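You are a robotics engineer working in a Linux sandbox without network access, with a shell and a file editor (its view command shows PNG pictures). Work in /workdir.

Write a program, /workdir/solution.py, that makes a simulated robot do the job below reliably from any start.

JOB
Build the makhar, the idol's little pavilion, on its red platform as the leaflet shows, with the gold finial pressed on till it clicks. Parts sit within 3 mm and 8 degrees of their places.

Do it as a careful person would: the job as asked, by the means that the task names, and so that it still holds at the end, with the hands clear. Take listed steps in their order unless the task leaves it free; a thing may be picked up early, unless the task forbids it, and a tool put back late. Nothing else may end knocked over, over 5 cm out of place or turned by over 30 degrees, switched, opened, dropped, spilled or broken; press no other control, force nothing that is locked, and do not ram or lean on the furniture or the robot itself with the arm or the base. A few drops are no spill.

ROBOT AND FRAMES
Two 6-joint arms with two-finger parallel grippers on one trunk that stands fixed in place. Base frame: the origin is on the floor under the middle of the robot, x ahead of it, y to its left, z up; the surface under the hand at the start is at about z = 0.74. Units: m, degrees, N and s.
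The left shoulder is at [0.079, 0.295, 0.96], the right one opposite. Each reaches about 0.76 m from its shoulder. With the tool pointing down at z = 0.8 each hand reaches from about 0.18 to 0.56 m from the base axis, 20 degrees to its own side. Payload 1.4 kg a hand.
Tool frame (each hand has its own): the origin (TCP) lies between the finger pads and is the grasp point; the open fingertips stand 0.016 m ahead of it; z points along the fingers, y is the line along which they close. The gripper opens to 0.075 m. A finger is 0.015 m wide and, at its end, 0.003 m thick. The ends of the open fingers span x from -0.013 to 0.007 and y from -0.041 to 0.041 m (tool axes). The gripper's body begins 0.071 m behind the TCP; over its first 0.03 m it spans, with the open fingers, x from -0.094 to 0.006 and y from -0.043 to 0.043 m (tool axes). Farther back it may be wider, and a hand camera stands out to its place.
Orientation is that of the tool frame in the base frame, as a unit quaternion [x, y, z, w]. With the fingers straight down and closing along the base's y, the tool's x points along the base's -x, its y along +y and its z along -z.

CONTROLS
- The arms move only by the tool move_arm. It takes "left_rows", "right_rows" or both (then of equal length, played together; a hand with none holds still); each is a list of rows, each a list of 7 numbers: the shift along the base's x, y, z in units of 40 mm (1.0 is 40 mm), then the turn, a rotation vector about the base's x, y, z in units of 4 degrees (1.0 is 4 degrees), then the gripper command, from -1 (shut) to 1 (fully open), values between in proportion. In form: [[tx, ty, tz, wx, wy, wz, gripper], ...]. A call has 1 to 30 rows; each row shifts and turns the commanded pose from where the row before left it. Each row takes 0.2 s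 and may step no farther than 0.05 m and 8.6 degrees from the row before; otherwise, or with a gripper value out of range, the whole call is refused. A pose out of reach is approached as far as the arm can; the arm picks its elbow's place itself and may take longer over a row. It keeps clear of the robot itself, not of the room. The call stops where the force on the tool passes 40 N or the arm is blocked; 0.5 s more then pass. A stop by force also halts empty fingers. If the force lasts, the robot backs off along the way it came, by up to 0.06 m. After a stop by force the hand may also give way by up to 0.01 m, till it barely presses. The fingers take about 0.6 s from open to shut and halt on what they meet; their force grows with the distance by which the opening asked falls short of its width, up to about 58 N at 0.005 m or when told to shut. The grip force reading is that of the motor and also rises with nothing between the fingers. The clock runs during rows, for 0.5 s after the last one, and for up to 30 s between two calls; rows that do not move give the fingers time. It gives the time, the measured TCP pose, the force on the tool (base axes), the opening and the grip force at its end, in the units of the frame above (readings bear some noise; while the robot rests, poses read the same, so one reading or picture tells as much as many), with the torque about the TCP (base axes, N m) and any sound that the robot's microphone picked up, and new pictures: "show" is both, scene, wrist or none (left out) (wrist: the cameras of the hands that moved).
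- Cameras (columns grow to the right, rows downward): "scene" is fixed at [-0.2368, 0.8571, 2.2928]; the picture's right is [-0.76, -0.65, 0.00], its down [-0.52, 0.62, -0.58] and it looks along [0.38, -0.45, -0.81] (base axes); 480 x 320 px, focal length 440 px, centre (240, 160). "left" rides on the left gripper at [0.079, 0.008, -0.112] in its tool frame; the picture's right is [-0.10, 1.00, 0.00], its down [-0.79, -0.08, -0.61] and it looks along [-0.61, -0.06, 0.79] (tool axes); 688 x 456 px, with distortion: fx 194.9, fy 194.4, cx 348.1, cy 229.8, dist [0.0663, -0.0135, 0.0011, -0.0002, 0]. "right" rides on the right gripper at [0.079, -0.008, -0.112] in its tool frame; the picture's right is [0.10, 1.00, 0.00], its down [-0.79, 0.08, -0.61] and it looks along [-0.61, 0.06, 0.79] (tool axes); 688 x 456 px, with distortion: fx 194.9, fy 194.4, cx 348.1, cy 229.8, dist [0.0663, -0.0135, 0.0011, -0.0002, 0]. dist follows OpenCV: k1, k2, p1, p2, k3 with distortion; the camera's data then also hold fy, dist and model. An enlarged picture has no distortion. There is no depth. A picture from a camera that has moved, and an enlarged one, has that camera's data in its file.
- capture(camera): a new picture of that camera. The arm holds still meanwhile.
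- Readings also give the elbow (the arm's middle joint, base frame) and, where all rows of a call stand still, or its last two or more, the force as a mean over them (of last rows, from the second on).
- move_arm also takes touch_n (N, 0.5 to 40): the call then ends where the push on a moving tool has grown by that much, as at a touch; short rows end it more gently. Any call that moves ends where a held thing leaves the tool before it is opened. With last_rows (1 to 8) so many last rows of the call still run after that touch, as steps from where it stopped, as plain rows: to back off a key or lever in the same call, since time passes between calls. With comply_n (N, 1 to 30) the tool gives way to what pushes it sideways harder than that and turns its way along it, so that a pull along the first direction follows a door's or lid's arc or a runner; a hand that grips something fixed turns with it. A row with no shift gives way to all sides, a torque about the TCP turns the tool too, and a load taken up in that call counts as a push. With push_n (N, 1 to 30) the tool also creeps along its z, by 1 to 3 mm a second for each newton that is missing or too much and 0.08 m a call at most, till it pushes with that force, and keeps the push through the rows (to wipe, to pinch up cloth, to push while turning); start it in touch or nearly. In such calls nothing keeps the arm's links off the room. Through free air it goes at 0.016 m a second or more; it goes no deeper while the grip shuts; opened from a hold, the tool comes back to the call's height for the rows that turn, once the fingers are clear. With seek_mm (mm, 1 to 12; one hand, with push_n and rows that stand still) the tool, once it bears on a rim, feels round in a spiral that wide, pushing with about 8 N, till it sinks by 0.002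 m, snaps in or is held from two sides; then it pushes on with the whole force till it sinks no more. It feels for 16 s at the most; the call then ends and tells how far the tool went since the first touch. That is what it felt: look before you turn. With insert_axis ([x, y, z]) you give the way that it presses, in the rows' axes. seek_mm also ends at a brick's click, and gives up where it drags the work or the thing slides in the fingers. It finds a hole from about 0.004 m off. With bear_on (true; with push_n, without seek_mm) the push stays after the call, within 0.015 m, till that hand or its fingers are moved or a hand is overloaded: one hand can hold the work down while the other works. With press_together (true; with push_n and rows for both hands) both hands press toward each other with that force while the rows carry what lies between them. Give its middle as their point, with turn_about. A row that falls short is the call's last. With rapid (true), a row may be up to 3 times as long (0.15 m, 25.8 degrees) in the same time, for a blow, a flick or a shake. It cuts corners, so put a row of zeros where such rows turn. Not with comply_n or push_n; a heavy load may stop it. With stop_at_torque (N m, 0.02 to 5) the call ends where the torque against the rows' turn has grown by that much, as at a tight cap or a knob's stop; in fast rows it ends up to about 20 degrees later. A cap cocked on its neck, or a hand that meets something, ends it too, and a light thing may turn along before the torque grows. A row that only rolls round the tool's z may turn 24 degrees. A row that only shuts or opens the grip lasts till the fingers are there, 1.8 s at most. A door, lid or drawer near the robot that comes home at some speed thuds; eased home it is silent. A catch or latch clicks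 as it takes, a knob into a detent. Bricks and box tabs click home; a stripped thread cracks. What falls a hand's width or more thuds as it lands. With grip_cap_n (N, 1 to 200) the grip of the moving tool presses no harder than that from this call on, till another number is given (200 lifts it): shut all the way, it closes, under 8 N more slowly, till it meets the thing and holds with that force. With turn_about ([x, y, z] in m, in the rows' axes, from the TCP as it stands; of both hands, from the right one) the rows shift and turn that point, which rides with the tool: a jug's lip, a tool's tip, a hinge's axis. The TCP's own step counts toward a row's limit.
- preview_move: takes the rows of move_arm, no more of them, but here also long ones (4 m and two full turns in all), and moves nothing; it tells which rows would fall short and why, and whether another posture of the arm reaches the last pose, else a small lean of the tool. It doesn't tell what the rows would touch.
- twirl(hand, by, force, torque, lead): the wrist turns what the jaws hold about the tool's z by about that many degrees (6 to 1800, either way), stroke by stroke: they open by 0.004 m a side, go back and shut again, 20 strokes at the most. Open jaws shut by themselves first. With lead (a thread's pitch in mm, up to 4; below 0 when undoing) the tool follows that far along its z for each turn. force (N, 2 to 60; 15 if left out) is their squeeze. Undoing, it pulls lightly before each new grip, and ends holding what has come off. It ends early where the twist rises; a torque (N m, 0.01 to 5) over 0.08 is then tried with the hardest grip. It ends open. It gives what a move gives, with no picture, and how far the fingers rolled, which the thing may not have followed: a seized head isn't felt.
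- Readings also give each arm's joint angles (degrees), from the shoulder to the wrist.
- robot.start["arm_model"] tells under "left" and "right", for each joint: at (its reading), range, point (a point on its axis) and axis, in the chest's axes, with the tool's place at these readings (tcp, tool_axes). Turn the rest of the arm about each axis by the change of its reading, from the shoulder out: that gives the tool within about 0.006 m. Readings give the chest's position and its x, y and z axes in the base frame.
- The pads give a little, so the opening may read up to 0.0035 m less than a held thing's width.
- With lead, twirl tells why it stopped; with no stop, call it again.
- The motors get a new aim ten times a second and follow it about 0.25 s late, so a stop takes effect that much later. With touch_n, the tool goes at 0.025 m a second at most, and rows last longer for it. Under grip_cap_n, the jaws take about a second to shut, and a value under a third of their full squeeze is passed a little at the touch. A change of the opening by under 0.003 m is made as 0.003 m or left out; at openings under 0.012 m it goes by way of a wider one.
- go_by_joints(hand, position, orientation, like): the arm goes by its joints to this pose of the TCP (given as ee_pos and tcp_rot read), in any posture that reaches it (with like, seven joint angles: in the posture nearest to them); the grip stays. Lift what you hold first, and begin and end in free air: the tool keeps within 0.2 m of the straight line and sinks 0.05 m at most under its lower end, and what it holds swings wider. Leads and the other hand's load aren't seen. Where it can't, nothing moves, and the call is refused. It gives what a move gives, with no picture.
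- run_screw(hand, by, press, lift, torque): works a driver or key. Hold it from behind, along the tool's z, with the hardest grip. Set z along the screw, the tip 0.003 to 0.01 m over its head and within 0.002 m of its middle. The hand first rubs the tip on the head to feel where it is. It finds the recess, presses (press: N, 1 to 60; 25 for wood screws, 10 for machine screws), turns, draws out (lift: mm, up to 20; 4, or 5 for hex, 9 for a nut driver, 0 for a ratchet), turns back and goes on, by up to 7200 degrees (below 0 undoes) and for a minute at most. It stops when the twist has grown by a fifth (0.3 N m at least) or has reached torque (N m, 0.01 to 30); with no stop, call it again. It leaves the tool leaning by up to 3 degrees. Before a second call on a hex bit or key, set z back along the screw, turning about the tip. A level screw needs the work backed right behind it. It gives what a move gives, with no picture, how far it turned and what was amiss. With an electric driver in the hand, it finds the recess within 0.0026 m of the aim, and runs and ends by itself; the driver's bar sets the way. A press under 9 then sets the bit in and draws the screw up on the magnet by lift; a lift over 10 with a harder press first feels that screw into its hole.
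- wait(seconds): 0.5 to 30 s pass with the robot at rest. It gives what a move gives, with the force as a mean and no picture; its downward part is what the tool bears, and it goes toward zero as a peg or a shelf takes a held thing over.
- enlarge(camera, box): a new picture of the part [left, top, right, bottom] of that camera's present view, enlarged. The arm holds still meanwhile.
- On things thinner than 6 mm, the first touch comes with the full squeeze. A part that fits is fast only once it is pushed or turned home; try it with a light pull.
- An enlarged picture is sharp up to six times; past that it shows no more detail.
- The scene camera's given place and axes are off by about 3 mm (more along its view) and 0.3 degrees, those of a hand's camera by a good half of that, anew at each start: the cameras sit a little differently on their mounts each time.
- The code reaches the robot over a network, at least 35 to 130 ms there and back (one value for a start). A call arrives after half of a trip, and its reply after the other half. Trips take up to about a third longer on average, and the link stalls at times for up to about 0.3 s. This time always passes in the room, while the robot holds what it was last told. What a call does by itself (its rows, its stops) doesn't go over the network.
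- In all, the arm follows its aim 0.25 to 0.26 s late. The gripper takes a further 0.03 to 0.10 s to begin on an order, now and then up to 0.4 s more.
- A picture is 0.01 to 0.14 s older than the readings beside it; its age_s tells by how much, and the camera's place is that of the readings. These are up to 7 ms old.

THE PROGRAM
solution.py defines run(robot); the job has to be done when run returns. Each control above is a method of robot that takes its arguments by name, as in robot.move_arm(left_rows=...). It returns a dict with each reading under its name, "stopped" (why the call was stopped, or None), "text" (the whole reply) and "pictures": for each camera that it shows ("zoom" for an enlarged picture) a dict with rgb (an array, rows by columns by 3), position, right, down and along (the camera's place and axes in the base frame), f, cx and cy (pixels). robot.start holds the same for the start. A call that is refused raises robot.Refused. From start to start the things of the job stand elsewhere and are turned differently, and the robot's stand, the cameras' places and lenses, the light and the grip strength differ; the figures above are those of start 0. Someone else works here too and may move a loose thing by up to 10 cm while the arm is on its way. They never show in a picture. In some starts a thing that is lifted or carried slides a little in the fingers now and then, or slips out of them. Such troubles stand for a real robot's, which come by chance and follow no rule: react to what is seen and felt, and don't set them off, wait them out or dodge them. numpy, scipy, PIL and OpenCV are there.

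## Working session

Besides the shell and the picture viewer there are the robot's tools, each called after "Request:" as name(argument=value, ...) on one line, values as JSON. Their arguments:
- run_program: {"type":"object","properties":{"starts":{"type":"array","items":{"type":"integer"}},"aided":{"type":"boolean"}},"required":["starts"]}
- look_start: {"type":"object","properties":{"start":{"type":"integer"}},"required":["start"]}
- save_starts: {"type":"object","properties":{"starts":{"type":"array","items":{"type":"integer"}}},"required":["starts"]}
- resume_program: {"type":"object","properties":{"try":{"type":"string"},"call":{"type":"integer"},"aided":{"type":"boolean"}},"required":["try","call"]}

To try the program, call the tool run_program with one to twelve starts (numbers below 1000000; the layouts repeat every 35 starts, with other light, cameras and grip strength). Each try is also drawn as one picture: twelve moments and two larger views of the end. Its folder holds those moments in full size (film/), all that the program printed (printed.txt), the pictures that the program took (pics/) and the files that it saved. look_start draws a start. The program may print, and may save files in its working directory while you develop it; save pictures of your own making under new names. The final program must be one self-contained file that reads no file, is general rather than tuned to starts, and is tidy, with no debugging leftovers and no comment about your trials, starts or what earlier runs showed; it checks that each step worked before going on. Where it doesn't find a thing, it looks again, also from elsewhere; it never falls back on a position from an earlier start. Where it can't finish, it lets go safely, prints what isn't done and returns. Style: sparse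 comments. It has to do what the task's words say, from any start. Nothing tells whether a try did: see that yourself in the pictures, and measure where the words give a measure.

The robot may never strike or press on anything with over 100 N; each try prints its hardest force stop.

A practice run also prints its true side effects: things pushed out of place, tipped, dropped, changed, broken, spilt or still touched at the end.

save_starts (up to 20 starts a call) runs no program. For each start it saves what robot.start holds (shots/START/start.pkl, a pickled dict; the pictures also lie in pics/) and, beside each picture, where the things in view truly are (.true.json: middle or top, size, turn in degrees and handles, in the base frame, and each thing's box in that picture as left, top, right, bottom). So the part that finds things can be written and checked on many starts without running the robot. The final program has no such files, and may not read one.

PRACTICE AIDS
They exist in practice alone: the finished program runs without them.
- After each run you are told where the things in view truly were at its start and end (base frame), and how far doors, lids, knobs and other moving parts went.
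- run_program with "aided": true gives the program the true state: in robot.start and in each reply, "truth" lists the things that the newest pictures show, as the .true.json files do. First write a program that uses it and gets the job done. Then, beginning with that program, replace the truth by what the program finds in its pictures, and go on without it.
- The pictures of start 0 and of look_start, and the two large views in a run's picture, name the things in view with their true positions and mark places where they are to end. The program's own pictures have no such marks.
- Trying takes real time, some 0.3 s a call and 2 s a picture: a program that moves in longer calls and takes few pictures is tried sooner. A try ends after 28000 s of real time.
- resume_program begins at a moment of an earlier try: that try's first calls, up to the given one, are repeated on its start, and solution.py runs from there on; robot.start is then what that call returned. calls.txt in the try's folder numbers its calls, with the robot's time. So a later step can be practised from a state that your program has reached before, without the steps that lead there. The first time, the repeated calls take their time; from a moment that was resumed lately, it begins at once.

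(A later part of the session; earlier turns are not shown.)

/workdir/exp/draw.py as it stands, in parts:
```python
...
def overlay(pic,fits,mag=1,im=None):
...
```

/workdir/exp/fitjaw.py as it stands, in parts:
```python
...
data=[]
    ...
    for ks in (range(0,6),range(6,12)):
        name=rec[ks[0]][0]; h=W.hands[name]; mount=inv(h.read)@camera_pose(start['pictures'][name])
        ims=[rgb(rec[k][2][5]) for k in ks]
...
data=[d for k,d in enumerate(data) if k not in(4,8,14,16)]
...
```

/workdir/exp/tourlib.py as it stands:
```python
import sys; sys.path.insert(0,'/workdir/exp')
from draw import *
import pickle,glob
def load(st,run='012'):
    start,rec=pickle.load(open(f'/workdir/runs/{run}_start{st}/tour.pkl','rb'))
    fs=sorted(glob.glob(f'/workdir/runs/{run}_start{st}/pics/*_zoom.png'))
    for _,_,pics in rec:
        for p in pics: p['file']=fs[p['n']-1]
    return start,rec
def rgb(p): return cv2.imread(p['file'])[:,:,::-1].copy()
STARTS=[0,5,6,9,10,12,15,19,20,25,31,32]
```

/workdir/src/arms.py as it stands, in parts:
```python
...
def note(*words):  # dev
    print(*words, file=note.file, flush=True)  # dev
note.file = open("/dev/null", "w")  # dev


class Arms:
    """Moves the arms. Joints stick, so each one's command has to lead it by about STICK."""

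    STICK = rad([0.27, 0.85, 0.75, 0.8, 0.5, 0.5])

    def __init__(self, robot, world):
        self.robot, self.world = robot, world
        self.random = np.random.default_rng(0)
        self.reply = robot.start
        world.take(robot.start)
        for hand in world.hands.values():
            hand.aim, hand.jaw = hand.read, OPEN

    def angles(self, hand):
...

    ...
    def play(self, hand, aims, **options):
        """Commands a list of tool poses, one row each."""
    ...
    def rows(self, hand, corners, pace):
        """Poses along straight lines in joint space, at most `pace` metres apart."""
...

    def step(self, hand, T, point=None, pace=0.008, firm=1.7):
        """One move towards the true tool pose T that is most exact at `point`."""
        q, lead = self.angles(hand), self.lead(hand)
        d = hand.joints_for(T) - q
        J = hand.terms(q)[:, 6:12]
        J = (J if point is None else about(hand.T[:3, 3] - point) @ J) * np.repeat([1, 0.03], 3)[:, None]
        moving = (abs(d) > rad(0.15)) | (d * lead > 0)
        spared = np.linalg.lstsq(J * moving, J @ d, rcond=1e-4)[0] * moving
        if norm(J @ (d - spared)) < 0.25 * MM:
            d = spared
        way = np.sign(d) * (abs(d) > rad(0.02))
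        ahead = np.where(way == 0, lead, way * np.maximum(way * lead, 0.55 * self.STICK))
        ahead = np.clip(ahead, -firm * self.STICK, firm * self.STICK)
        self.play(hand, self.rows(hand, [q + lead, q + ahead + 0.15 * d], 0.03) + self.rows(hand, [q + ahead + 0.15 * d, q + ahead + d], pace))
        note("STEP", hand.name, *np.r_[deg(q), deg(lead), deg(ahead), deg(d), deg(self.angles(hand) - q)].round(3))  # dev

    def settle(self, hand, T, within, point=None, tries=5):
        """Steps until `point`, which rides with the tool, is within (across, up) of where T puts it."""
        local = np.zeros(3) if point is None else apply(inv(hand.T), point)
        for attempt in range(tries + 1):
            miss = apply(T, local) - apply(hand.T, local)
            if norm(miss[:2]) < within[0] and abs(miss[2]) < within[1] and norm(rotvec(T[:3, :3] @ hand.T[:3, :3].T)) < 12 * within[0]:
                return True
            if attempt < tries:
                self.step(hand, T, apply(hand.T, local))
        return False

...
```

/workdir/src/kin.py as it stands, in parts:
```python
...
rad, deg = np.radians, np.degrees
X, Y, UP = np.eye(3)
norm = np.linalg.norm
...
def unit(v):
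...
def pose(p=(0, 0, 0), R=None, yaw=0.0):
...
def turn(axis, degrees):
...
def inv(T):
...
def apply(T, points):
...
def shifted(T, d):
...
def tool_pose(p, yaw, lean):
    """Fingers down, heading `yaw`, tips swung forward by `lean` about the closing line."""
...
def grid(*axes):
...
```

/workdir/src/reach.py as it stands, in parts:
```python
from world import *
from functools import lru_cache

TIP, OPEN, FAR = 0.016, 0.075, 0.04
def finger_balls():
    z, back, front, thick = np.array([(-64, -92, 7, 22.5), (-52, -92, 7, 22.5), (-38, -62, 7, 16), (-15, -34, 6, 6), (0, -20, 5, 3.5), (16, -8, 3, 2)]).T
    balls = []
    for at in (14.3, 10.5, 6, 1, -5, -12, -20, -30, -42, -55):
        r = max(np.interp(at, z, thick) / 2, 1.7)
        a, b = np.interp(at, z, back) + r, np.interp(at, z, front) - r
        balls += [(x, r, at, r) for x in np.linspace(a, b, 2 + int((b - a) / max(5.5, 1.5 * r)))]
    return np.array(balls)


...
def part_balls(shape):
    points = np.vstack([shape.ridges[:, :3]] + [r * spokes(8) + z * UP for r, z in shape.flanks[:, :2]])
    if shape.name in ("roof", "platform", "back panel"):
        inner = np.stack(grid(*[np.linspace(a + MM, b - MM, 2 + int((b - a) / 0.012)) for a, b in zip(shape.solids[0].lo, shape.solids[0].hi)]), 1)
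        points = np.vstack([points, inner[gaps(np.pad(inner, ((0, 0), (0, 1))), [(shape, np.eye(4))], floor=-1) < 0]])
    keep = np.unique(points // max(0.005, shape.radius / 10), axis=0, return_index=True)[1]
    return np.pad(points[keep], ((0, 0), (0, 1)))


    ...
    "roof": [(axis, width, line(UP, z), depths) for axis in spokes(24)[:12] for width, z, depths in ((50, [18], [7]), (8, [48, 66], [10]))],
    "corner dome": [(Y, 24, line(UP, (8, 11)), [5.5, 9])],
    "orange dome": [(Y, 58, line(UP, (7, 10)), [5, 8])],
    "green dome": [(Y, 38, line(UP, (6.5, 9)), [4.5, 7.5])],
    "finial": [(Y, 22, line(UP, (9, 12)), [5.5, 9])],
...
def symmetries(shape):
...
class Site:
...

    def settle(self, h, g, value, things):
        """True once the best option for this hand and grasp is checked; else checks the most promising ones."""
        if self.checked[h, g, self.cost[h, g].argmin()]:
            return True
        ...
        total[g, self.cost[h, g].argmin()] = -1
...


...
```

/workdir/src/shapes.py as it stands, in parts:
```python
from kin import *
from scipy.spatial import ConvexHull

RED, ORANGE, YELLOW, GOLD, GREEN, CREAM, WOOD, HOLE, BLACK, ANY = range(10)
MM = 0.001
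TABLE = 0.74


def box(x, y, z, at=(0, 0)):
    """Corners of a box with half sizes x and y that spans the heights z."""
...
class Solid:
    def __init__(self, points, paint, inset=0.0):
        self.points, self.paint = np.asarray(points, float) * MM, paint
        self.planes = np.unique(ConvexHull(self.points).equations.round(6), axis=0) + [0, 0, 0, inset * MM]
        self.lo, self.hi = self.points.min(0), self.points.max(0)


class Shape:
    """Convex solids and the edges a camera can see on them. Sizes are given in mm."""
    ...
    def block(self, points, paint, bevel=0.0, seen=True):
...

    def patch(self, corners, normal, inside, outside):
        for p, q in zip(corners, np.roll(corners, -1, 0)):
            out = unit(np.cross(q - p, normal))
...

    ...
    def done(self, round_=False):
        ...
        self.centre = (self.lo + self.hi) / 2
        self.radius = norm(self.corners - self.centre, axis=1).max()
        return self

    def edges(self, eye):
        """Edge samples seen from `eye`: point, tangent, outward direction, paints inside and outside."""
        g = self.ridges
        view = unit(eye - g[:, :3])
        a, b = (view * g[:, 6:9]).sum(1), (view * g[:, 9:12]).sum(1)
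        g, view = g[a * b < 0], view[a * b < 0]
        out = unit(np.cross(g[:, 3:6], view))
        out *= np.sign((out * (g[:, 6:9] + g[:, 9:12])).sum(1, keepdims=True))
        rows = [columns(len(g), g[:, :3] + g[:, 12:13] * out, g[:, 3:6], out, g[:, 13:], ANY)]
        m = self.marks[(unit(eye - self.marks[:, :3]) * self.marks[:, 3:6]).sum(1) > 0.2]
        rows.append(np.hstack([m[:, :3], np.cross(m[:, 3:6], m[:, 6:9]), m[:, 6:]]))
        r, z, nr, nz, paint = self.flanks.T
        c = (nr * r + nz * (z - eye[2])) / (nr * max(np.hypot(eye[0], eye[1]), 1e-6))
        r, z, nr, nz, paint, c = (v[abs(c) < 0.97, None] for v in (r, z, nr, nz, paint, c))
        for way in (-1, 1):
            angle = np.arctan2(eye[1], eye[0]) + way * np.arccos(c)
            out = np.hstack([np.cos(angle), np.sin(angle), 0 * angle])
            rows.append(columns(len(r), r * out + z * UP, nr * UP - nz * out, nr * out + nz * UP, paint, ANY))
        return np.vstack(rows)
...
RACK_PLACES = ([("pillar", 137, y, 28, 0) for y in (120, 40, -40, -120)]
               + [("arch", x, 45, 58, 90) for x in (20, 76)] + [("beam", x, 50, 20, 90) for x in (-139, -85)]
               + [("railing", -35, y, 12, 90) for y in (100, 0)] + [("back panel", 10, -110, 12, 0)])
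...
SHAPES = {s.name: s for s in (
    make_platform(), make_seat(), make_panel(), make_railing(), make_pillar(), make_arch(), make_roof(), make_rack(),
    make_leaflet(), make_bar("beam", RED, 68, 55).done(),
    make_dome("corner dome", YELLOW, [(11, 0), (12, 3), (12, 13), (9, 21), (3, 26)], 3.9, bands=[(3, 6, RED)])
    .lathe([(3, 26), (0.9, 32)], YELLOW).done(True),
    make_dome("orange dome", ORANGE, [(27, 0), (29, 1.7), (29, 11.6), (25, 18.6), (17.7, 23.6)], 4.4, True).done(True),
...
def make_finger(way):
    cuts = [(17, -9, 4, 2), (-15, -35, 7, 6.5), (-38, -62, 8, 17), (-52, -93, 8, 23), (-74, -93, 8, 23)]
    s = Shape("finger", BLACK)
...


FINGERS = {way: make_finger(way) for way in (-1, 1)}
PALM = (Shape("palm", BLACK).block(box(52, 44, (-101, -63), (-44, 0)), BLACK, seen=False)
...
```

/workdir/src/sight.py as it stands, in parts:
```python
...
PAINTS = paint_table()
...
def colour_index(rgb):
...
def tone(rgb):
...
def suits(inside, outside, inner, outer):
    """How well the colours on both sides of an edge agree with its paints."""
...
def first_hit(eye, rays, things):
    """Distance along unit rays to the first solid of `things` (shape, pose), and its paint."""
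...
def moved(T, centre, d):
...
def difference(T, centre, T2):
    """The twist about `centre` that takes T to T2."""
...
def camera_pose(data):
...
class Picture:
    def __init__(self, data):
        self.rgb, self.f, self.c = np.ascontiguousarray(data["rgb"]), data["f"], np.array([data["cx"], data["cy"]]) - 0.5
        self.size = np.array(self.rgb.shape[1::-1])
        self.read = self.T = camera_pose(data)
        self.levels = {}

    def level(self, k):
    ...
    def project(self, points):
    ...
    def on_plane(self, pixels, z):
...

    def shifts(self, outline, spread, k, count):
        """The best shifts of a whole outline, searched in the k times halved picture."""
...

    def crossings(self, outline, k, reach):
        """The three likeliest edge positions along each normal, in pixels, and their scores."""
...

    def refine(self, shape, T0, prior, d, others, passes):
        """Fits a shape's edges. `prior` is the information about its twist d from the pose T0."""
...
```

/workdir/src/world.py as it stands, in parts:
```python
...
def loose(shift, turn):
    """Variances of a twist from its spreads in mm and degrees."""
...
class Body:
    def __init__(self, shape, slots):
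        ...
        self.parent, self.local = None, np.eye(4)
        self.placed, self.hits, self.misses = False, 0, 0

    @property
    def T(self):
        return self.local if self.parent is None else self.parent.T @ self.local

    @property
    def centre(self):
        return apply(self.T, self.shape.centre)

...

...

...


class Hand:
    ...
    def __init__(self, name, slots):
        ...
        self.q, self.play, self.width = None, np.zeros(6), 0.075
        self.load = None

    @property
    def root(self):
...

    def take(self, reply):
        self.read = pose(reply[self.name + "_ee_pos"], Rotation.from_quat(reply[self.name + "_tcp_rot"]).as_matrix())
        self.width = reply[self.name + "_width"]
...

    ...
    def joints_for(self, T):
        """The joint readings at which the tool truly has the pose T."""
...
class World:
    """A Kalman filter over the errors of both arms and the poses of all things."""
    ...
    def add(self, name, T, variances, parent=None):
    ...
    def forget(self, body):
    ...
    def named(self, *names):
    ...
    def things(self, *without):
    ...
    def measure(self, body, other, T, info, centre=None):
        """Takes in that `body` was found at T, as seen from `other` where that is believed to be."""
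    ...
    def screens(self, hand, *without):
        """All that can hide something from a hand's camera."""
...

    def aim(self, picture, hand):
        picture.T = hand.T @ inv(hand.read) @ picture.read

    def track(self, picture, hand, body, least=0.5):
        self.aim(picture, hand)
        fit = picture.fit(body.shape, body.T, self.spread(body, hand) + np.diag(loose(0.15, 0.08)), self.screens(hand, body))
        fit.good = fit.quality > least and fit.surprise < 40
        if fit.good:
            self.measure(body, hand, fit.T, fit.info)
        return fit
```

```bash
cd /workdir
python3 - <<'E'
import re
s=open('src/shapes.py').read()
s=s.replace('''        self.planes = np.unique(ConvexHull(self.points).equations.round(6), axis=0) + [0, 0, 0, inset * MM]
        self.lo, self.hi = self.points.min(0), self.points.max(0)
''','''        hull = ConvexHull(self.points)
        self.planes = np.unique(hull.equations.round(6), axis=0) + [0, 0, 0, inset * MM]
        self.lo, self.hi, self.volume = self.points.min(0), self.points.max(0), hull.volume
        cones = self.points[hull.simplices] - self.points[0]
        self.middle = self.points[0] + np.average(cones.sum(1) / 4, 0, abs(np.linalg.det(cones)))
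''')
s=s.replace('''    def patch(self, corners, normal, inside, outside):
        for p, q in zip(corners, np.roll(corners, -1, 0)):''','''    def patch(self, corners, normal, inside, outside, closed=True):
        for p, q in zip(corners, np.roll(corners, -1, 0) if closed else corners[1:]):''')
s=s.replace('''        self.radius = norm(self.corners - self.centre, axis=1).max()
        return self
''','''        self.radius = norm(self.corners - self.centre, axis=1).max()
        main = [s for s in self.solids if s.paint == self.paint]
        self.middle = np.average([s.middle for s in main], 0, [s.volume for s in main])
        self.area = ConvexHull(np.vstack([s.points for s in main])).area / 4
        return self

    @cached_property
    def rests(self):
        """The likeliest poses in which it lies still on the plane z = 0, its middle over the origin."""
        hull, faces = ConvexHull(self.corners), {}
        for plane, (a, b, c) in zip(hull.equations, self.corners[hull.simplices]):
            up, height = -plane[:3], -plane @ [*self.middle, 1]
            if (hull.equations @ [*(self.middle - height * up), 1]).max() < 1e-6 and up[2] < 0.99 and self.name not in FIXTURES:
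                up = [np.hypot(*up[:2]), 0, up[2]] if self.round else abs(up) * [1, 1, np.sign(up[2])]
                key = tuple(np.round([*up, height * (1 + 0.05 * up[0] * self.round)], 4))
                faces[key] = faces.get(key, 0) + norm(np.cross(b - a, c - a)) / height ** 2
        poses = [pose(-self.middle * [1, 1, 0] - self.lo[2] * UP)]
        for *up, height in sorted(faces, key=faces.get)[-3:]:
            poses.append(pose(height * UP, Rotation.align_vectors([UP], [up])[0].as_matrix()) @ pose(-self.middle))
        return poses
''')
s=s.replace('''from scipy.spatial import ConvexHull
''','''from functools import cached_property, lru_cache
from scipy.spatial import ConvexHull
''')
s=s.replace('''TABLE = 0.74
''','''TABLE = 0.74
FIXTURES = ("platform", "rack", "board", "leaflet")
''')
s=s.replace('''cuts = [(17, -9, 4, 2), (-15, -35, 7, 6.5), (-38, -62, 8, 17),''','''cuts = [(16.7, -7, 6.3, 2.7), (-11, -29, 7, 7.3), (-38, -60, 8, 17.3),''')
s=s.replace('''FINGERS = {way''','''def make_jaws():
    """The outline that the open fingertips show to their own camera."""
    s = Shape("jaws", BLACK, 1).block(box(1, 1, (0, 1)), BLACK, seen=False)
    for way in (-1, 1):
        line = np.array([(-26, 0, -8.9), (-6, 0, 16), (5.6, 0, 16), (5.6, 2.7, 16), (6, 7.3, -11.3), (6.4, 11.3, -22)])
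        s.patch((line + [0, 37.5, 0]) * [1, way, 1], unit([79, -38 * way, -120]), BLACK, ANY, closed=False)
    return s.done()


JAWS = make_jaws()
FINGERS = {way''')
open('src/shapes.py','w').write(s)

s=open('src/reach.py').read()
s=s.replace("from functools import lru_cache\n","")
s=s.replace("(-38, -62, 7, 16), (-15, -34, 6, 6), (0, -20, 5, 3.5), (16, -8, 3, 2)]","(-38, -58, 7, 17), (-11, -29, 6, 7.3), (16, -6.3, 6, 2.7)]")
open('src/reach.py','w').write(s)

s=open('src/sight.py').read()
a=s.index("    def shifts(self"); b=s.index("    def crossings(")
s=s[:a]+'''    def agreement(self, outline, pixels, k):
        """How well the k times halved picture shows an outline at each of many places (sample, place, xy)."""
        _, _, n, inside, outside = outline
        if k not in self.coarse:
            image = cv2.copyMakeBorder(self.level(k), 1, 1, 1, 1, cv2.BORDER_CONSTANT)
            self.coarse[k] = colour_index(image).ravel(), tone(image).reshape(-1, 3), np.array(image.shape[1::-1])
        index, tones, size = self.coarse[k]
        a, b = (np.clip((pixels / 2 ** k + way * n[:, None] + 1.5).astype(int), 0, size - 1) @ [1, size[0]] for way in (-1.3, 1.3))
        step = np.sqrt(np.square(np.take(tones, a, 0) - np.take(tones, b, 0)) @ np.ones(3, np.float32))
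        return (step / (step + 0.12) * suits(inside[:, None], outside[:, None], index[a], index[b]) * (index[b] > 0)).mean(0)

    def shifts(self, outline, spread, k, count):
        """The best shifts of a whole outline in the picture."""
        outline = [v[::1 + len(v) // 90] for v in outline]
        reach = np.ceil(np.minimum(3.3 * np.sqrt(np.diag(spread)) / 2 ** k + 1, 30))
        off = np.stack(np.meshgrid(*[np.arange(-r, r + 1) for r in reach]), -1) * 2 ** k
        score = self.agreement(outline, outline[1][:, None] + off.reshape(-1, 2), k).reshape(off.shape[:2])
        score *= np.exp(-0.02 * (off @ np.linalg.inv(spread + 4 ** k * np.eye(2)) * off).sum(-1))
        peaks = (score >= cv2.dilate(score, np.ones((5, 5)))) & (score > 0.75 * score.max())
        return off[peaks][np.argsort(-score[peaks])[:count]]

    def sweep(self, shape, T, k):
        """The best level shift of a pose: its score and the shifted pose."""
        outline = self.outline(shape, T, [], 2 ** k, 70)
        if len(outline[0]) < 12:
            return 0, T
        off = np.stack(grid(*[np.arange(-6, 7) * shape.radius / 14] * 2, 0), 1)
        score = self.agreement(outline, self.project(outline[0][:, None] + off)[0], k)
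        return score.max(), shifted(T, off[score.argmax()])

'''+s[b:]
s=s.replace('''    def __init__(self, data):
        self.rgb, self.f, self.c = np.ascontiguousarray(data["rgb"]), data["f"], np.array([data["cx"], data["cy"]]) - 0.5
        self.size = np.array(self.rgb.shape[1::-1])
        self.read = self.T = camera_pose(data)
        self.levels = {}
''','''    def __init__(self, data, T, gains=(1, 1, 1)):
        self.rgb = cv2.transform(np.ascontiguousarray(data["rgb"]), np.diag(gains).astype(float))
        self.T, self.f, self.c = T, data["f"], np.array([data["cx"], data["cy"]]) - 0.5
        self.size = np.array(self.rgb.shape[1::-1])
        self.levels, self.coarse = {}, {}
''')
open('src/sight.py','w').write(s)

s=open('src/world.py').read()
s=s.replace('''    def aim(self, picture, hand):
        picture.T = hand.T @ inv(hand.read) @ picture.read

    def track(self, picture, hand, body, least=0.5):
        self.aim(picture, hand)
        fit = picture.fit(body.shape, body.T, self.spread(body, hand) + np.diag(loose(0.15, 0.08)), self.screens(hand, body))
        fit.good = fit.quality > least and fit.surprise < 40
        if fit.good:
            self.measure(body, hand, fit.T, fit.info)
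        return fit
''','''    def sighted(self, body, hand, fit):
        """Takes in a fit. Its distance is only as good as the part's size is known."""
        ray = np.r_[body.centre - hand.camera[:3, 3], 0, 0, 0] * 0.15 * MM / body.shape.radius
        self.measure(body, hand, fit.T, np.linalg.solve(np.eye(6) + fit.info @ np.outer(ray, ray), fit.info))
        body.hits, body.misses, body.quality = body.hits + 1, 0, fit.quality

    def track(self, picture, hand, body, least=0.55):
        picture.T, keep = hand.camera, np.eye(6)
        keep[3:, 3:] -= np.outer(body.T[:3, 2], body.T[:3, 2]) * body.shape.round
        spread = keep @ self.spread(body, hand) @ keep + np.diag(loose(0.15, 0.08))
        fit = picture.fit(body.shape, body.T, spread, self.screens(hand, body))
        fit.good = fit.quality > least and fit.surprise < 40
        if fit.good:
            self.sighted(body, hand, fit)
        return fit

    def ground(self, point, *without):
        """The height of what lies under a point."""
        flat = [(b.shape, b.T) for b in self.named("platform", "rack", "board", "roof") if b not in without and b.T[2, 3] < TABLE + 0.03]
        tops = [T[2, 3] + shape.solids[0].hi[2] for shape, T in flat if (abs(apply(inv(T), point)) < shape.solids[0].hi)[:2].all()]
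        return max(tops + [TABLE])

    def rest(self, body):
        """Takes in that a body lies still on its ground, if that agrees with what was seen."""
        if body.shape.round:
            body.local = body.local @ pose(yaw=np.arctan2(body.T[2, 1], body.T[2, 0]))
        middle, noise = apply(body.T, body.shape.middle), loose(0.5, 0.7)[2:5]
        spread = self.spread(body, None, middle)[2:5, 2:5] + np.diag(noise)
        for T in (T @ turn(UP, angle) for T in body.shape.rests for angle in (0, 180)):
            up = body.T[:3, :3] @ T[2, :3]
            d = np.r_[0, 0, self.ground(middle, body) + apply(T, body.shape.middle)[2] - middle[2], np.cross(up, UP)]
            if up[2] > 0 and d[2:5] @ np.linalg.solve(spread, d[2:5]) < 16:
                return self.measure(body, None, moved(body.T, middle, d), np.diag(np.r_[0, 0, 1 / noise, 0]), middle)
''')
s=s.replace("self.placed, self.hits, self.misses = False, 0, 0","self.placed, self.hits, self.misses, self.quality = False, 0, 0, 0.0")
s=s.replace('''    def take(self, reply):
        self.read =''','''    @property
    def camera(self):
        return self.T @ self.mount

    def take(self, reply):
        self.read =''')
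s=s.replace('''        self.load = None

''','''        self.load, self.mount = None, None

''')
open('src/world.py','w').write(s)

s=open('src/arms.py').read()
a=s.index("    def step(self"); b=s.index("    def settle(")
s=s[:a]+'''    def step(self, hand, T, pace=0.008):
        """One short move towards the true tool pose T."""
        q, lead = self.angles(hand), self.lead(hand)
        d = hand.joints_for(T) - q
        usual = self.SLACK + self.STICK * d / (abs(d) + rad(0.05))
        ahead = usual + hand.drag
        self.play(hand, self.rows(hand, [q + lead, q + ahead + 0.15 * d], 0.03) + self.rows(hand, [q + ahead + 0.15 * d, q + ahead + d], pace))
        hand.drag += 0.3 * (np.clip(self.lead(hand) - usual, -rad(1.5), rad(1.5)) - hand.drag)
        note("STEP", hand.name, *np.r_[deg(q), deg(lead), deg(ahead), deg(d), deg(self.angles(hand) - q)].round(3))  # dev

'''+s[b:]
s=s.replace("self.step(hand, T, apply(hand.T, local))","self.step(hand, T)")
s=s.replace('''lead it by about STICK."""

    STICK = rad([0.27, 0.85, 0.75, 0.8, 0.5, 0.5])''','''lead it by about SLACK +- STICK."""

    SLACK, STICK = rad([0, -0.22, -0.02, 0, 0, 0]), rad([0.27, 0.84, 0.58, 0.66, 0.58, 0.39])''')
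s=s.replace("hand.aim, hand.jaw = hand.read, OPEN","hand.aim, hand.jaw, hand.drag = hand.read, OPEN, np.zeros(6)")
open('src/arms.py','w').write(s)
E
cat > src/eyes.py <<'E'
from arms import *

# tool position, heading and lean of the left hand; the right hand's are mirrored
TOUR = [(0.30, 0.28, 1.02, 0, 15), (0.29, 0.09, 1.0, -10, 20), (0.42, 0.14, 1.03, -45, 30), (0.46, 0.34, 1.04, 15, 30),
        (0.36, 0.50, 1.0, 50, 5), (0.27, 0.36, 0.98, -40, -5)]
WIDE = np.array([[70, 0], [618, 363]])
KIT = {"platform": 1, "roof": 1, "rack": 1, "board": 1, "leaflet": 1, "back panel": 1, "arch": 2, "pillar": 4, "beam": 2,
       "railing": 2, "seat": 1, "orange dome": 1, "green dome": 1, "corner dome": 4, "finial": 1}
FAMILY = np.array([RED, ORANGE, YELLOW, YELLOW, GREEN, CREAM, WOOD, HOLE, BLACK, ANY])
CUBE = box(1, 1, (-1, 1))


def on_table(points):
    return (points[..., 0] > 0.16) & (points[..., 0] < 0.86) & (abs(points[..., 1]) < 0.85)


def white_balance(picture):
    """Gains that give the table top its usual colour."""
    u = np.stack(grid(np.arange(0, picture.size[0], 4), np.arange(0, picture.size[1] // 2, 4)), 1)
    spots = picture.on_plane(u, TABLE)
    u = u[on_table(spots) & (spots[:, 0] > 0.3)]
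    c = picture.rgb[u[:, 1], u[:, 0]] + 1.0
    c = c[(c.max(1) < 248) & (c.min(1) > 0.62 * c.max(1))]
    if len(c) < 100:
        return np.ones(3)
    c = c[c[:, 2] > 0.6 * np.percentile(c[:, 2], 90)]
    gains = np.clip([1.04, 1, 0.89] / np.median(c / c[:, 1:2], 0), 0.85, 1.18)
    return gains / gains.min()


class Eyes:
    def __init__(self, arms):
        self.arms, self.robot, self.world = arms, arms.robot, arms.world
        self.recent, self.moment = [], None
        for hand in self.world.hands.values():
            hand.lens = self.robot.start["pictures"][hand.name]
            hand.mount, hand.mount_known = inv(hand.read) @ camera_pose(hand.lens), False
            hand.finder = Picture(hand.lens, hand.camera)
            hand.gains = white_balance(hand.finder)

    def tour(self, hand):
        side = np.sign(hand.base[1])
        return [tool_pose([x, side * y, z], side * rad(yaw), rad(lean)) for x, y, z, yaw, lean in TOUR]

    def frame(self, hand, points):
        """The box round some points in the hand camera's own, distorted picture."""
        p, lens = apply(inv(hand.camera), points), hand.lens
        xy = np.clip(p[:, :2] / np.maximum(p[:, 2:], 0.01), -1.7, 1.7)
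        r2 = np.minimum((xy ** 2).sum(1, keepdims=True), 3.5)
        u = lens["f"] * xy * (1 + lens["dist"][0] * r2 + lens["dist"][1] * r2 ** 2) + [lens["cx"], lens["cy"]]
        return np.clip([u.min(0) - 3, u.max(0) + 3], 0, hand.finder.size)

    def shoot(self, hand, need):
        """An enlarged picture that covers the box `need`; one that was taken since the last move may serve."""
        if self.moment is not self.arms.reply:
            self.recent, self.moment = [], self.arms.reply
        size = hand.finder.size
        half = size / 2 * max(1 / 6, *(need[1] - need[0]) / size)
        for taker, (lo, hi), picture in self.recent:
            if taker is hand and (lo <= need[0]).all() and (hi >= need[1]).all() and hi[0] - lo[0] < 3 * half[0]:
                picture.T = hand.camera
                return picture
        middle = np.clip(need.mean(0), half, size - half)
        cut = np.array([np.floor(middle - half), np.ceil(middle + half)]).clip(0, size)
        reply = self.robot.enlarge(camera=hand.name, box=[int(v) for v in cut.ravel()])
        picture = Picture(reply["pictures"]["zoom"], hand.camera, hand.gains)
        self.recent = [(hand, cut, picture)] + self.recent[:5]
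        return picture

    def check_mount(self, hand):
        """Corrects the camera's place on the hand by where it sees the fingertips."""
        if not hand.mount_known and hand.width > OPEN - 0.4 * MM:
            picture = self.shoot(hand, self.frame(hand, apply(hand.T, box(20, 58, (-20, 26), (-5, 0)) * MM)))
            picture.T = hand.mount
            fit = picture.fit(JAWS, np.eye(4), np.diag(loose(2.5, 0.03)), [])
            note("MOUNT", hand.name, round(fit.quality, 2), fit.T[:3, 3] / MM)  # dev
            if fit.quality > 0.8:
                hand.mount, hand.mount_known = inv(fit.T) @ hand.mount, True

    def sees(self, hand, body):
        """The points of a body's outline that are in view, and their share of the whole."""
        eye = hand.camera[:3, 3]
        points = apply(body.T, body.shape.edges(apply(inv(body.T), eye))[:, :3])
        points = points[::1 + len(points) // 60]
        hand.finder.T = hand.camera
        u = hand.finder.project(points)[0]
        seen = (abs(u - hand.finder.c) < 0.45 * hand.finder.size).all(1)
        seen &= first_hit(eye, unit(points - eye), self.world.screens(hand, body))[0] > norm(points - eye, axis=1) - 0.003
        return points[seen], seen.mean()

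    def look(self, hand, body, near=None):
        """Measures a body, or its part round the point `near`. Returns whether it is there; None if it's out of view."""
        points, share = self.sees(hand, body)
        if near is not None:
            points = points[norm(points - near, axis=1) < 0.06]
        if share < 0.2 or len(points) < 4:
            return None
        margin = 3 * np.sqrt(np.diag(self.world.spread(body, hand))[:3]) + 0.002
        picture = self.shoot(hand, self.frame(hand, (points[:, None] + margin * CUBE).reshape(-1, 3)))
        before = body.T, hand.T  # dev
        fit = self.world.track(picture, hand, body)
        note("LOOK", hand.name, body.name, "share %.2f n %d q %.2f s %.0f" % (share, fit.count, fit.quality, fit.surprise), difference(before[0], apply(before[0], body.shape.centre), fit.T) * np.repeat([1000, 57.3], 3), "" if fit.good else "MISS", keep(picture, fit))  # dev
        if not fit.good and (share < 0.45 or fit.count < 30):
            return None
        body.misses += not fit.good
        return fit.good

    def blobs(self, hand, paint):
        """Where patches of a paint lie that no known thing explains, and their areas."""
        picture = self.shoot(hand, WIDE)
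        mask = (cv2.blur(PAINTS[paint, colour_index(picture.rgb)], (3, 3)) > 0.45).astype(np.uint8)
        u = np.argwhere(mask)[:, ::-1]
        stray = ~on_table(picture.on_plane(u, TABLE + 0.012))
        mask[u[stray, 1], u[stray, 0]] = 0
        for shape, T in self.world.things():
            for solid in shape.solids:
                corners, z = picture.project(apply(T, solid.points))
                if z.min() > 0.01 and (FAMILY[solid.paint] == paint or solid.paint == CREAM and paint in (YELLOW, RED)):
                    hull = cv2.convexHull(np.rint(corners).astype(np.int32))
                    cv2.polylines(cv2.fillConvexPoly(mask, hull, 0), [hull], True, 0, 3)
        mask = cv2.morphologyEx(mask, cv2.MORPH_CLOSE, np.ones((3, 3)))
        mask = cv2.morphologyEx(mask, cv2.MORPH_OPEN, np.ones((3, 3)))
        count, labels = cv2.connectedComponents(mask)
        found = []
        for k in range(1, count):
            u = np.argwhere(labels == k)[:, ::-1]
            moments = cv2.moments(cv2.convexHull(picture.on_plane(u, TABLE + 0.012)[:, :2].astype(np.float32) / MM))
            spot = np.r_[np.array([moments["m10"], moments["m01"]]) / (moments["m00"] + 1e-6) * MM, TABLE + 0.012]
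            ray = spot - picture.T[:3, 3]
            found.append((spot, len(u) * (ray @ picture.T[:3, 2]) ** 3 / norm(ray) / picture.f ** 2))
        return sorted(found, key=lambda blob: -blob[1])

    def identify(self, hand, spot, shapes):
        """Tries each shape in each resting pose along the ray to `spot`, and adds the best one if it fits."""
        eye, fits = hand.camera[:3, 3], []
        for shape in shapes:
            def along(height):
                return eye + (spot - eye) * (height - eye[2]) / (spot[2] - eye[2])

            fixed = shape.name in FIXTURES
            ground = TABLE if fixed else self.world.ground(along(TABLE + 0.02))
            poses = []
            for k, T in enumerate(shape.rests):
                yaws = np.arange(0, 360 if k else 360 / len(symmetries(shape)), 20 if shape.radius < 0.03 else 10 if k else 7.5)
                yaws = {"rack": [0], "board": [0], "leaflet": [-98, -90, -82]}.get(shape.name, yaws)
                poses += list(pose(along(ground + apply(T, shape.middle)[2]) * [1, 1, 0] + ground * UP, yaw=rad(yaws)) @ T)
            corners = np.vstack([apply(T, shape.middle + 1.35 * (shape.corners - shape.middle)) for T in poses])
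            picture = self.shoot(hand, self.frame(hand, corners))
            k = int(np.log2(max(shape.radius * picture.f / picture.project(spot)[1] / 13, 1)))
            variances = loose([15, 15, 0.2], [0.1, 0.1, 6]) if fixed else loose([15, 15, 5], 8)
            prior = np.linalg.inv(np.diag(variances) + self.world.spread(hand, None, spot))
            rough = sorted((picture.sweep(shape, T, k) for T in poses), key=lambda found: -found[0])
            passes = [(j, 9) for j in range(max(k - 2, 1), -1, -1)] + [(0, 5)]
            for _, T in rough[:4]:
                fits.append((picture.refine(shape, T, prior, np.zeros(6), self.world.screens(hand), passes), shape, variances))
                fits[-1][0].picture = picture  # dev
        fit, shape, variances = max(fits, key=lambda found: found[0].quality * (found[0].count > 30) - 0.003 * found[0].surprise)
        note("IDENT", hand.name, spot[:2].round(3), shape.name, "n %d q %.2f s %.0f" % (fit.count, fit.quality, fit.surprise), {s.name: round(float(max(f.quality for f, t, _ in fits if t is s)), 2) for s in shapes}, keep(fit.picture, fit))  # dev
        if fit.quality > (0.45 if shape.paint == WOOD else 0.65) and fit.count > 30 and fit.surprise < 40:
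            fit.T = fit.T
            body = self.world.add(shape.name, pose(fit.T[:3, 3] * [1, 1, 0] + TABLE * UP, yaw=np.arctan2(fit.T[1, 0], fit.T[0, 0])) if shape.name in FIXTURES else fit.T, variances)
            self.world.sighted(body, hand, fit)
            for name, x, y, z, yaw in RACK_PLACES * (shape.name == "rack"):
                self.world.add(name, body.T @ pose(np.array([x, y, z]) * MM, yaw=rad(yaw)), loose([1.5, 1.5, 0.5], 0.7), body)
            return body

    def missing(self):
        return [name for name, count in KIT.items() if len(self.world.named(name)) < count]

    def confirm(self, hand, bodies):
        for body in sorted(bodies, key=lambda b: list(KIT).index(b.name)):
            if self.look(hand, body) is False and body.misses >= min(body.hits, 3) and not body.placed:
                note("FORGET", body.name)  # dev
                self.world.forget(body)

    def search(self, hand):
        """Looks for the missing things in what this hand's camera shows now."""
        for paint in (RED, WOOD, ORANGE, GREEN, YELLOW):
            names = [name for name in KIT if FAMILY[SHAPES[name].paint] == paint]
            for spot, area in self.blobs(hand, paint)[:9] if set(names) & set(self.missing()) else ():
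                shapes = [SHAPES[name] for name in names if 0.25 < area / SHAPES[name].area < 2.6]
                shapes = [s for s in shapes if s.name != ("rack" if spot[1] > 0 else "board")]
                if not self.world.named("rack"):
                    shapes = [s for s in shapes if s.name not in [place[0] for place in RACK_PLACES]]
                if any(s.name in self.missing() for s in shapes):
                    body = self.identify(hand, spot, shapes)
                    self.confirm(hand, [b for b in self.world.bodies if body and b.parent is body])

    def survey(self):
        """Tours the table with both hands until each part has been seen from two places."""
        for k in range(len(TOUR)):
            for hand in self.world.hands.values():
                if k > 1 and not self.missing() and all(b.hits > 1 and not b.misses for b in self.world.bodies):
                    return
                self.arms.go(hand, self.tour(hand)[k])
                note("TOUR", hand.name, k, self.missing())  # dev
                self.check_mount(hand)
                self.confirm(hand, [b for b in self.world.bodies if b.hits < 3 or b.misses or b.name in ("platform", "roof", "rack")])
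                self.search(hand)
E
python3 - <<'E'
s=open('/workdir/src/arms.py').read()
s=s.replace('''note.file = open("/dev/null", "w")  # dev
''','''note.file = open("/dev/null", "w")  # dev
def keep(picture, fit):  # dev
    if not keep.folder: return ""  # dev
    from draw import overlay  # dev
    keep.n += 1  # dev
    cv2.imwrite(f"{keep.folder}/{keep.n}.jpg", overlay(picture, [fit])[..., ::-1])  # dev
    return f"#{keep.n}"  # dev
keep.folder, keep.n = None, 0  # dev
''')
open('/workdir/src/arms.py','w').write(s)
E
cat > exp/survey_off.py <<'E'
import sys,time; sys.path.insert(0,'/workdir/exp')
from tourlib import *
from eyes import *
import json
class Fake:
    def __init__(s,st): s.start,s.rec=load(st); s.at={}; s.n=0; s.state=dict(s.start); s.cache={}; s.t=0
    def enlarge(s,camera,box):
        t0=time.time(); s.n+=1; pics=s.rec[s.at[camera]][2]; L=s.start['pictures'][camera]
        K=np.array([[L['f'],0,L['cx']],[0,L['fy'],L['cy']],[0,0,1]])
        c=cv2.undistortPoints(np.array([[[box[0],(box[1]+box[3])/2]],[[box[2],(box[1]+box[3])/2]],[[(box[0]+box[2])/2,box[1]]],[[(box[0]+box[2])/2,box[3]]]],float),K,np.array(L['dist']))[:,0]
        f=688/(c[1,0]-c[0,0]); cx=-c[0,0]*f; cy=226-(c[2,1]+c[3,1])/2*f; out=np.zeros((452,688,3),'u1')
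        for p in pics[:1 if f<300 else 7]:
            if p['n'] not in s.cache: s.cache[p['n']]=rgb(p)
            a=f/p['f']; M=np.array([[a,0,cx-.5-a*(p['cx']-.5)],[0,a,cy-.5-a*(p['cy']-.5)]])
            im=cv2.warpAffine(s.cache[p['n']],M,(688,452),flags=cv2.INTER_CUBIC,borderMode=cv2.BORDER_REPLICATE)
            m=cv2.warpAffine(np.ones(s.cache[p['n']].shape[:2],'u1'),M,(688,452),flags=cv2.INTER_NEAREST)>0
            out[m]=im[m]
        s.t+=time.time()-t0
        return {'pictures':{'zoom':{**pics[0],'rgb':out,'f':f,'cx':cx,'cy':cy}}}
def one(st):
    os.system(f'rm -rf /tmp/s{st}; mkdir /tmp/s{st}'); keep.folder=f'/tmp/s{st}'; keep.n=0; note.file=open(f'/tmp/s{st}/out.txt','w')
    R=Fake(st); W=World(); A=Arms(R,W); E=Eyes(A)
    def go(h,T):
        k=int(np.argmin([norm(T-t) for t in E.tour(h)]))+6*(h.name=='right'); R.at[h.name]=k; R.cache={}; A.reply=R.rec[k][1]; W.take(A.reply)
    A.go=go; t=time.time(); E.survey()
    truth=json.load(open(f'/workdir/shots/{st}/pics/000_scene.true.json'))['things']; err=[]
    for b in W.bodies:
        if b.parent is None and b.name not in FIXTURES: W.rest(b)
    pairs=[(x,min(bs,key=lambda b:norm(b.centre-x['centre']))) for x in truth for bs in [[b for b in W.bodies if x['name'].endswith(b.name)]] if bs]
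    P=np.array([x['centre'] for x,b in pairs]); Q=np.array([b.centre for x,b in pairs]); ok=norm(P-Q-np.median(P-Q,0),axis=1)<.012
    r=Rotation.align_vectors(P[ok]-P[ok].mean(0),Q[ok]-Q[ok].mean(0))[0]; e=norm(r.apply(Q-Q[ok].mean(0))+P[ok].mean(0)-P,axis=1)*1000
    print(st,'views',max(R.at.values()),'calls',R.n,'cpu %.0f'%(time.time()-t-R.t),'missing',E.missing(),'extra',[n for n in KIT if len(W.named(n))>KIT[n]],'weak',[(b.name,b.hits,b.misses) for b in W.bodies if b.hits<2 or b.misses],'err med %.1f'%np.median(e),[(b.name,round(v)) for (x,b),v in zip(pairs,e) if v>2.5])
    print('    ',' '.join('%s(%d,%d,%d t%d)'%(b.name[:3],*(b.centre*1000-[0,0,740]),deg(np.arccos(np.clip(b.T[2,2],-1,1)))) for b in W.named('corner dome','finial','seat','green dome','orange dome')))
    pickle.dump(([(b.name,b.T,b.parent is not None) for b in W.bodies],[h.error for h in W.hands.values()]),open(f'/workdir/exp/lay{st}.pkl','wb'))
if __name__=='__main__':
    for st in (map(int,sys.argv[1:]) if sys.argv[1:] else STARTS): one(st)
E
python3 exp/survey_off.py 6; cut -c1-150 /tmp/s6/out.txt | head -90
```

```text
6 views 11 calls 126 cpu 6 missing ['corner dome'] extra ['finial'] weak [('leaflet', 2, 3), ('finial', 2, 1), ('finial', 2, 1), ('finial', 1, 2)] err med 0.3 []
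     ora(362,227,14 t178) sea(353,141,21 t179) fin(533,352,33 t15) fin(409,77,10 t90) fin(535,447,18 t14) fin(676,329,16 t73) gre(362,302,23 t1) fin(537,344,25 t84)
TOUR left 0 ['platform', 'roof', 'rack', 'board', 'leaflet', 'back panel', 'arch', 'pillar', 'beam', 'railing', 'seat', 'orange dome', 'green dome', '
MOUNT left 0.85 [-1.31 -0.31  1.86]
IDENT left [ 0.47 -0.04] platform n 300 q 0.78 s 1 {'platform': 0.78, 'roof': 0.51} #1
IDENT left [0.56 0.22] roof n 300 q 0.91 s 8 {'platform': 0.29, 'roof': 0.91} #2
IDENT left [ 0.76 -0.24] leaflet n 111 q 0.75 s 12 {'leaflet': 0.75} #3
IDENT left [0.46 0.25] board n 176 q 0.99 s 4 {'board': 0.99} #4
IDENT left [ 0.61 -0.35] rack n 131 q 0.42 s 3 {'rack': 0.42} #5
IDENT left [0.37 0.23] orange dome n 184 q 0.75 s 5 {'orange dome': 0.75} #6
IDENT left [0.37 0.3 ] green dome n 54 q 0.61 s 5 {'green dome': 0.61} #7
IDENT left [ 0.47 -0.28] green dome n 132 q 0.42 s 4 {'green dome': 0.42} #8
IDENT left [ 0.47 -0.36] green dome n 106 q 0.37 s 0 {'green dome': 0.37} #9
IDENT left [0.36 0.14] seat n 146 q 0.68 s 0 {'seat': 0.68} #10
IDENT left [0.55 0.36] finial n 76 q 0.76 s 13 {'seat': 0.2, 'corner dome': 0.47, 'finial': 0.76} #11
IDENT left [0.4  0.08] finial n 124 q 0.71 s 1 {'corner dome': 0.27, 'finial': 0.71} #12
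IDENT left [0.54 0.45] finial n 77 q 0.67 s 7 {'corner dome': 0.45, 'finial': 0.67} #13
IDENT left [0.27 0.4 ] corner dome n 148 q 0.46 s 7 {'corner dome': 0.46, 'finial': 0.39} #14
IDENT left [0.69 0.33] finial n 64 q 0.79 s 4 {'corner dome': 0.43, 'finial': 0.79} #15
TOUR right 0 ['rack', 'back panel', 'arch', 'pillar', 'beam', 'railing', 'green dome', 'corner dome']
MOUNT right 0.93 [-1.31  0.61  0.87]
LOOK right platform share 0.98 n 300 q 0.83 s 0 [-5.03 -5.83 -6.05 -0.79  0.62 -0.72]  #16
LOOK right roof share 1.00 n 300 q 0.83 s 2 [-0.03 -0.33 -0.64 -0.25 -0.14 -0.07]  #17
LOOK right board share 0.83 n 177 q 0.90 s 1 [-0.01 -0.11  0.24  0.08  0.04 -0.03]  #18
LOOK right leaflet share 0.62 n 132 q 0.25 s 6 [-0.64 -0.06  1.28 -0.2  -0.09  0.05] MISS #19
LOOK right seat share 1.00 n 145 q 0.76 s 6 [-0.36  0.72  1.16 -0.76  0.61 -0.33]  #20
LOOK right orange dome share 0.73 n 141 q 0.42 s 4 [-0.76  0.27  1.8   0.24  0.67 -0.01] MISS #21
LOOK right finial share 1.00 n 92 q 0.33 s 24 [ 15.05   2.82 -15.16  -0.01   0.61   0.02] MISS #22
LOOK right finial share 0.43 n 84 q 0.59 s 4 [-1.98  2.24  3.77  0.    0.35 -0.38]  #23
LOOK right finial share 1.00 n 100 q 0.37 s 15 [ 8.82  3.84 -8.24 -0.01  0.37  0.04] MISS #24
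LOOK right finial share 1.00 n 81 q 0.43 s 4 [-7.82 -0.62  6.05 -0.02  0.81 -0.01] MISS #25
IDENT right [ 0.46 -0.33] rack n 170 q 0.81 s 1 {'rack': 0.81} #26
LOOK right back panel share 0.69 n 97 q 0.96 s 0 [ 0.18 -0.6  -0.1   0.19  0.27 -0.07]  #27
LOOK right arch share 1.00 n 198 q 0.87 s 0 [ 0.11 -0.42 -0.09  0.08  0.17 -0.04]  #28
LOOK right arch share 0.93 n 179 q 0.90 s 0 [ 0.24 -0.47 -0.16 -0.09 -0.04 -0.24]  #29
LOOK right pillar share 0.85 n 265 q 0.77 s 0 [-0.33 -0.6   0.29  0.13  0.02 -0.  ]  #30
LOOK right pillar share 0.85 n 217 q 0.75 s 0 [-0.3  -0.48  0.12  0.13 -0.03 -0.  ]  #31
LOOK right pillar share 0.79 n 292 q 0.76 s 0 [-0.06 -0.46 -0.11  0.13 -0.01 -0.  ]  #32
LOOK right beam share 1.00 n 148 q 0.88 s 0 [ 0.09 -0.3  -0.2   0.22  0.13  0.06]  #33
LOOK right beam share 1.00 n 145 q 0.83 s 0 [ 0.17 -0.32  0.06  0.13  0.05 -0.04]  #34
LOOK right railing share 0.63 n 73 q 0.87 s 2 [ 1.18  0.24 -0.72 -0.22  0.49 -0.05]  #35
LOOK right railing share 0.63 n 75 q 0.88 s 1 [ 0.48 -0.44  0.09 -0.34 -0.42 -0.28]  #36
IDENT right [0.55 0.37] corner dome n 63 q 0.61 s 2 {'corner dome': 0.61, 'finial': 0.61} #37
TOUR left 1 ['green dome', 'corner dome']
LOOK left platform share 0.92 n 300 q 0.64 s 2 [ 2.04 -3.04  4.1  -0.54 -0.38 -0.13]  #38
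LOOK left roof share 0.96 n 300 q 0.78 s 6 [-0.98  0.66  1.4   0.06 -0.13  0.1 ]  #39
LOOK left rack share 0.59 n 131 q 0.81 s 7 [ 0.82  0.22 -0.81  0.22 -0.2   0.13]  #40
LOOK left board share 0.94 n 200 q 0.99 s 1 [-0.22 -0.07  0.06  0.02 -0.01  0.01]  #41
LOOK left back panel share 0.65 n 92 q 0.89 s 3 [ 0.11 -0.23  0.13  0.11 -0.12 -0.05]  #42
LOOK left arch share 0.96 n 192 q 0.72 s 3 [ 0.34  0.15 -0.06 -0.1  -0.27 -0.17]  #43
LOOK left arch share 0.83 n 142 q 0.74 s 1 [ 0.27  0.04 -0.25  0.1   0.04  0.06]  #44
LOOK left pillar share 0.50 n 185 q 0.54 s 1 [0.23 0.   0.08 0.01 0.02 0.  ] MISS #45
LOOK left pillar share 0.90 n 300 q 0.50 s 0 [ 0.29 -0.26  0.09 -0.1   0.06  0.  ] MISS #46
LOOK left beam share 0.96 n 145 q 0.64 s 1 [-0.18 -0.01 -0.07  0.04  0.28 -0.  ]  #47
LOOK left beam share 0.96 n 142 q 0.58 s 2 [ 0.09 -0.08 -0.34  0.25  0.26  0.24]  #48
LOOK left railing share 0.63 n 72 q 0.62 s 6 [-0.52 -0.21 -0.13  0.01  0.44  0.1 ]  #49
LOOK left railing share 0.61 n 72 q 0.67 s 3 [-0.02 -0.06  0.07  0.31  0.13  0.28]  #50
LOOK left seat share 1.00 n 142 q 0.71 s 1 [-0.07  0.22 -0.09 -0.04  0.05 -0.01]  #51
LOOK left orange dome share 1.00 n 189 q 0.70 s 4 [-0.75  0.4   1.87  0.5  -0.47  0.01]  #52
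LOOK left finial share 1.00 n 89 q 0.46 s 42 [ 14.42   2.58 -13.21  -0.02   0.22   0.  ] MISS #53
LOOK left finial share 1.00 n 123 q 0.71 s 3 [-0.03 -0.11 -0.14 -0.   -0.2  -0.23]  #54
LOOK left finial share 1.00 n 94 q 0.36 s 10 [ 8.27  3.55 -8.9  -0.17  0.32 -0.01] MISS #55
LOOK left finial share 1.00 n 68 q 0.54 s 5 [-7.56 -0.6   5.68  0.16 -0.81  0.57] MISS #56
IDENT left [0.37 0.31] green dome n 90 q 0.84 s 4 {'railing': 0.17, 'green dome': 0.84} #57
TOUR right 1 ['corner dome']
LOOK right platform share 1.00 n 300 q 0.85 s 1 [ 2.4  -0.82  1.64  0.04 -0.21  0.11]  #58
LOOK right roof share 0.82 n 300 q 0.75 s 2 [-0.08 -0.04 -0.47 -0.05 -0.1   0.02]  #59
LOOK right rack share 0.52 n 114 q 0.95 s 0 [ 0.11  0.04 -0.14  0.03 -0.02 -0.02]  #60
LOOK right leaflet share 0.21 n 41 q 0.68 s 104 [-4.25  3.45  4.15  0.46 -0.61 -0.44] MISS #61
LOOK right back panel share 0.69 n 98 q 0.98 s 0 [ 0.01  0.04 -0.    0.01  0.04  0.05]  #62
LOOK right arch share 1.00 n 202 q 0.81 s 2 [ 0.04  0.12 -0.01  0.03 -0.14  0.1 ]  #63
LOOK right arch share 0.85 n 185 q 0.87 s 0 [-0.01  0.04 -0.01 -0.04 -0.04  0.02]  #64
LOOK right pillar share 0.24 n 77 q 0.63 s 1 [ 0.22  0.08 -0.22  0.02 -0.06 -0.  ]  #65
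LOOK right pillar share 0.73 n 290 q 0.80 s 1 [ 0.2   0.18 -0.1  -0.    0.07  0.  ]  #66
LOOK right pillar share 0.85 n 300 q 0.78 s 1 [ 0.13  0.13 -0.05  0.03  0.08  0.  ]  #67
LOOK right pillar share 0.95 n 300 q 0.78 s 1 [-0.36  0.08  0.31 -0.2  -0.31 -0.  ]  #68
LOOK right beam share 1.00 n 146 q 0.92 s 2 [-0.15  0.21  0.17 -0.1   0.09 -0.04]  #69
LOOK right beam share 0.98 n 145 q 0.86 s 7 [-0.32  0.13  0.22 -0.28  0.07 -0.13]  #70
LOOK right railing share 0.63 n 73 q 0.84 s 5 [ 0.05 -0.29  0.04  0.23 -0.07 -0.06]  #71
LOOK right railing share 0.63 n 73 q 0.81 s 4 [ 0.1  -0.06  0.02  0.24  0.24 -0.  ]  #72
LOOK right orange dome share 0.78 n 145 q 0.46 s 4 [0.2  0.05 0.04 0.31 0.31 0.  ] MISS #73
LOOK right green dome share 0.60 n 140 q 0.62 s 22 [-5.44 -5.14  9.86 -0.06 -0.72  0.02]  #74
LOOK right finial share 1.00 n 81 q 0.43 s 56 [ 14.16   2.53 -12.29   0.04   0.44   0.02] MISS #75
LOOK right finial share 1.00 n 86 q 0.47 s 13 [ 9.12  4.05 -8.82 -0.06  0.38  0.03] MISS #76
IDENT right [0.28 0.4 ] corner dome n 151 q 0.48 s 7 {'corner dome': 0.48, 'finial': 0.4} #77
TOUR left 2 ['corner dome']
LOOK left platform share 0.98 n 300 q 0.74 s 1 [ 1.35  0.38 -0.04  0.02 -0.23  0.12]  #78
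LOOK left roof share 0.82 n 300 q 0.91 s 3 [-0.01 -0.08  0.13  0.07  0.22  0.07]  #79
LOOK left rack share 0.63 n 123 q 0.81 s 2 [ 0.5  -0.1  -0.34  0.03  0.    0.08]  #80
LOOK left leaflet share 0.74 n 154 q 0.56 s 14 [ 0.52 -1.24  0.9   0.21 -0.01 -0.31]  #81
LOOK left pillar share 0.93 n 300 q 0.55 s 4 [ 0.69  0.1  -0.08 -0.06  0.07  0.  ] MISS #82
LOOK left pillar share 0.90 n 300 q 0.55 s 3 [ 0.46 -0.02  0.04 -0.03 -0.    0.  ] MISS #83
```

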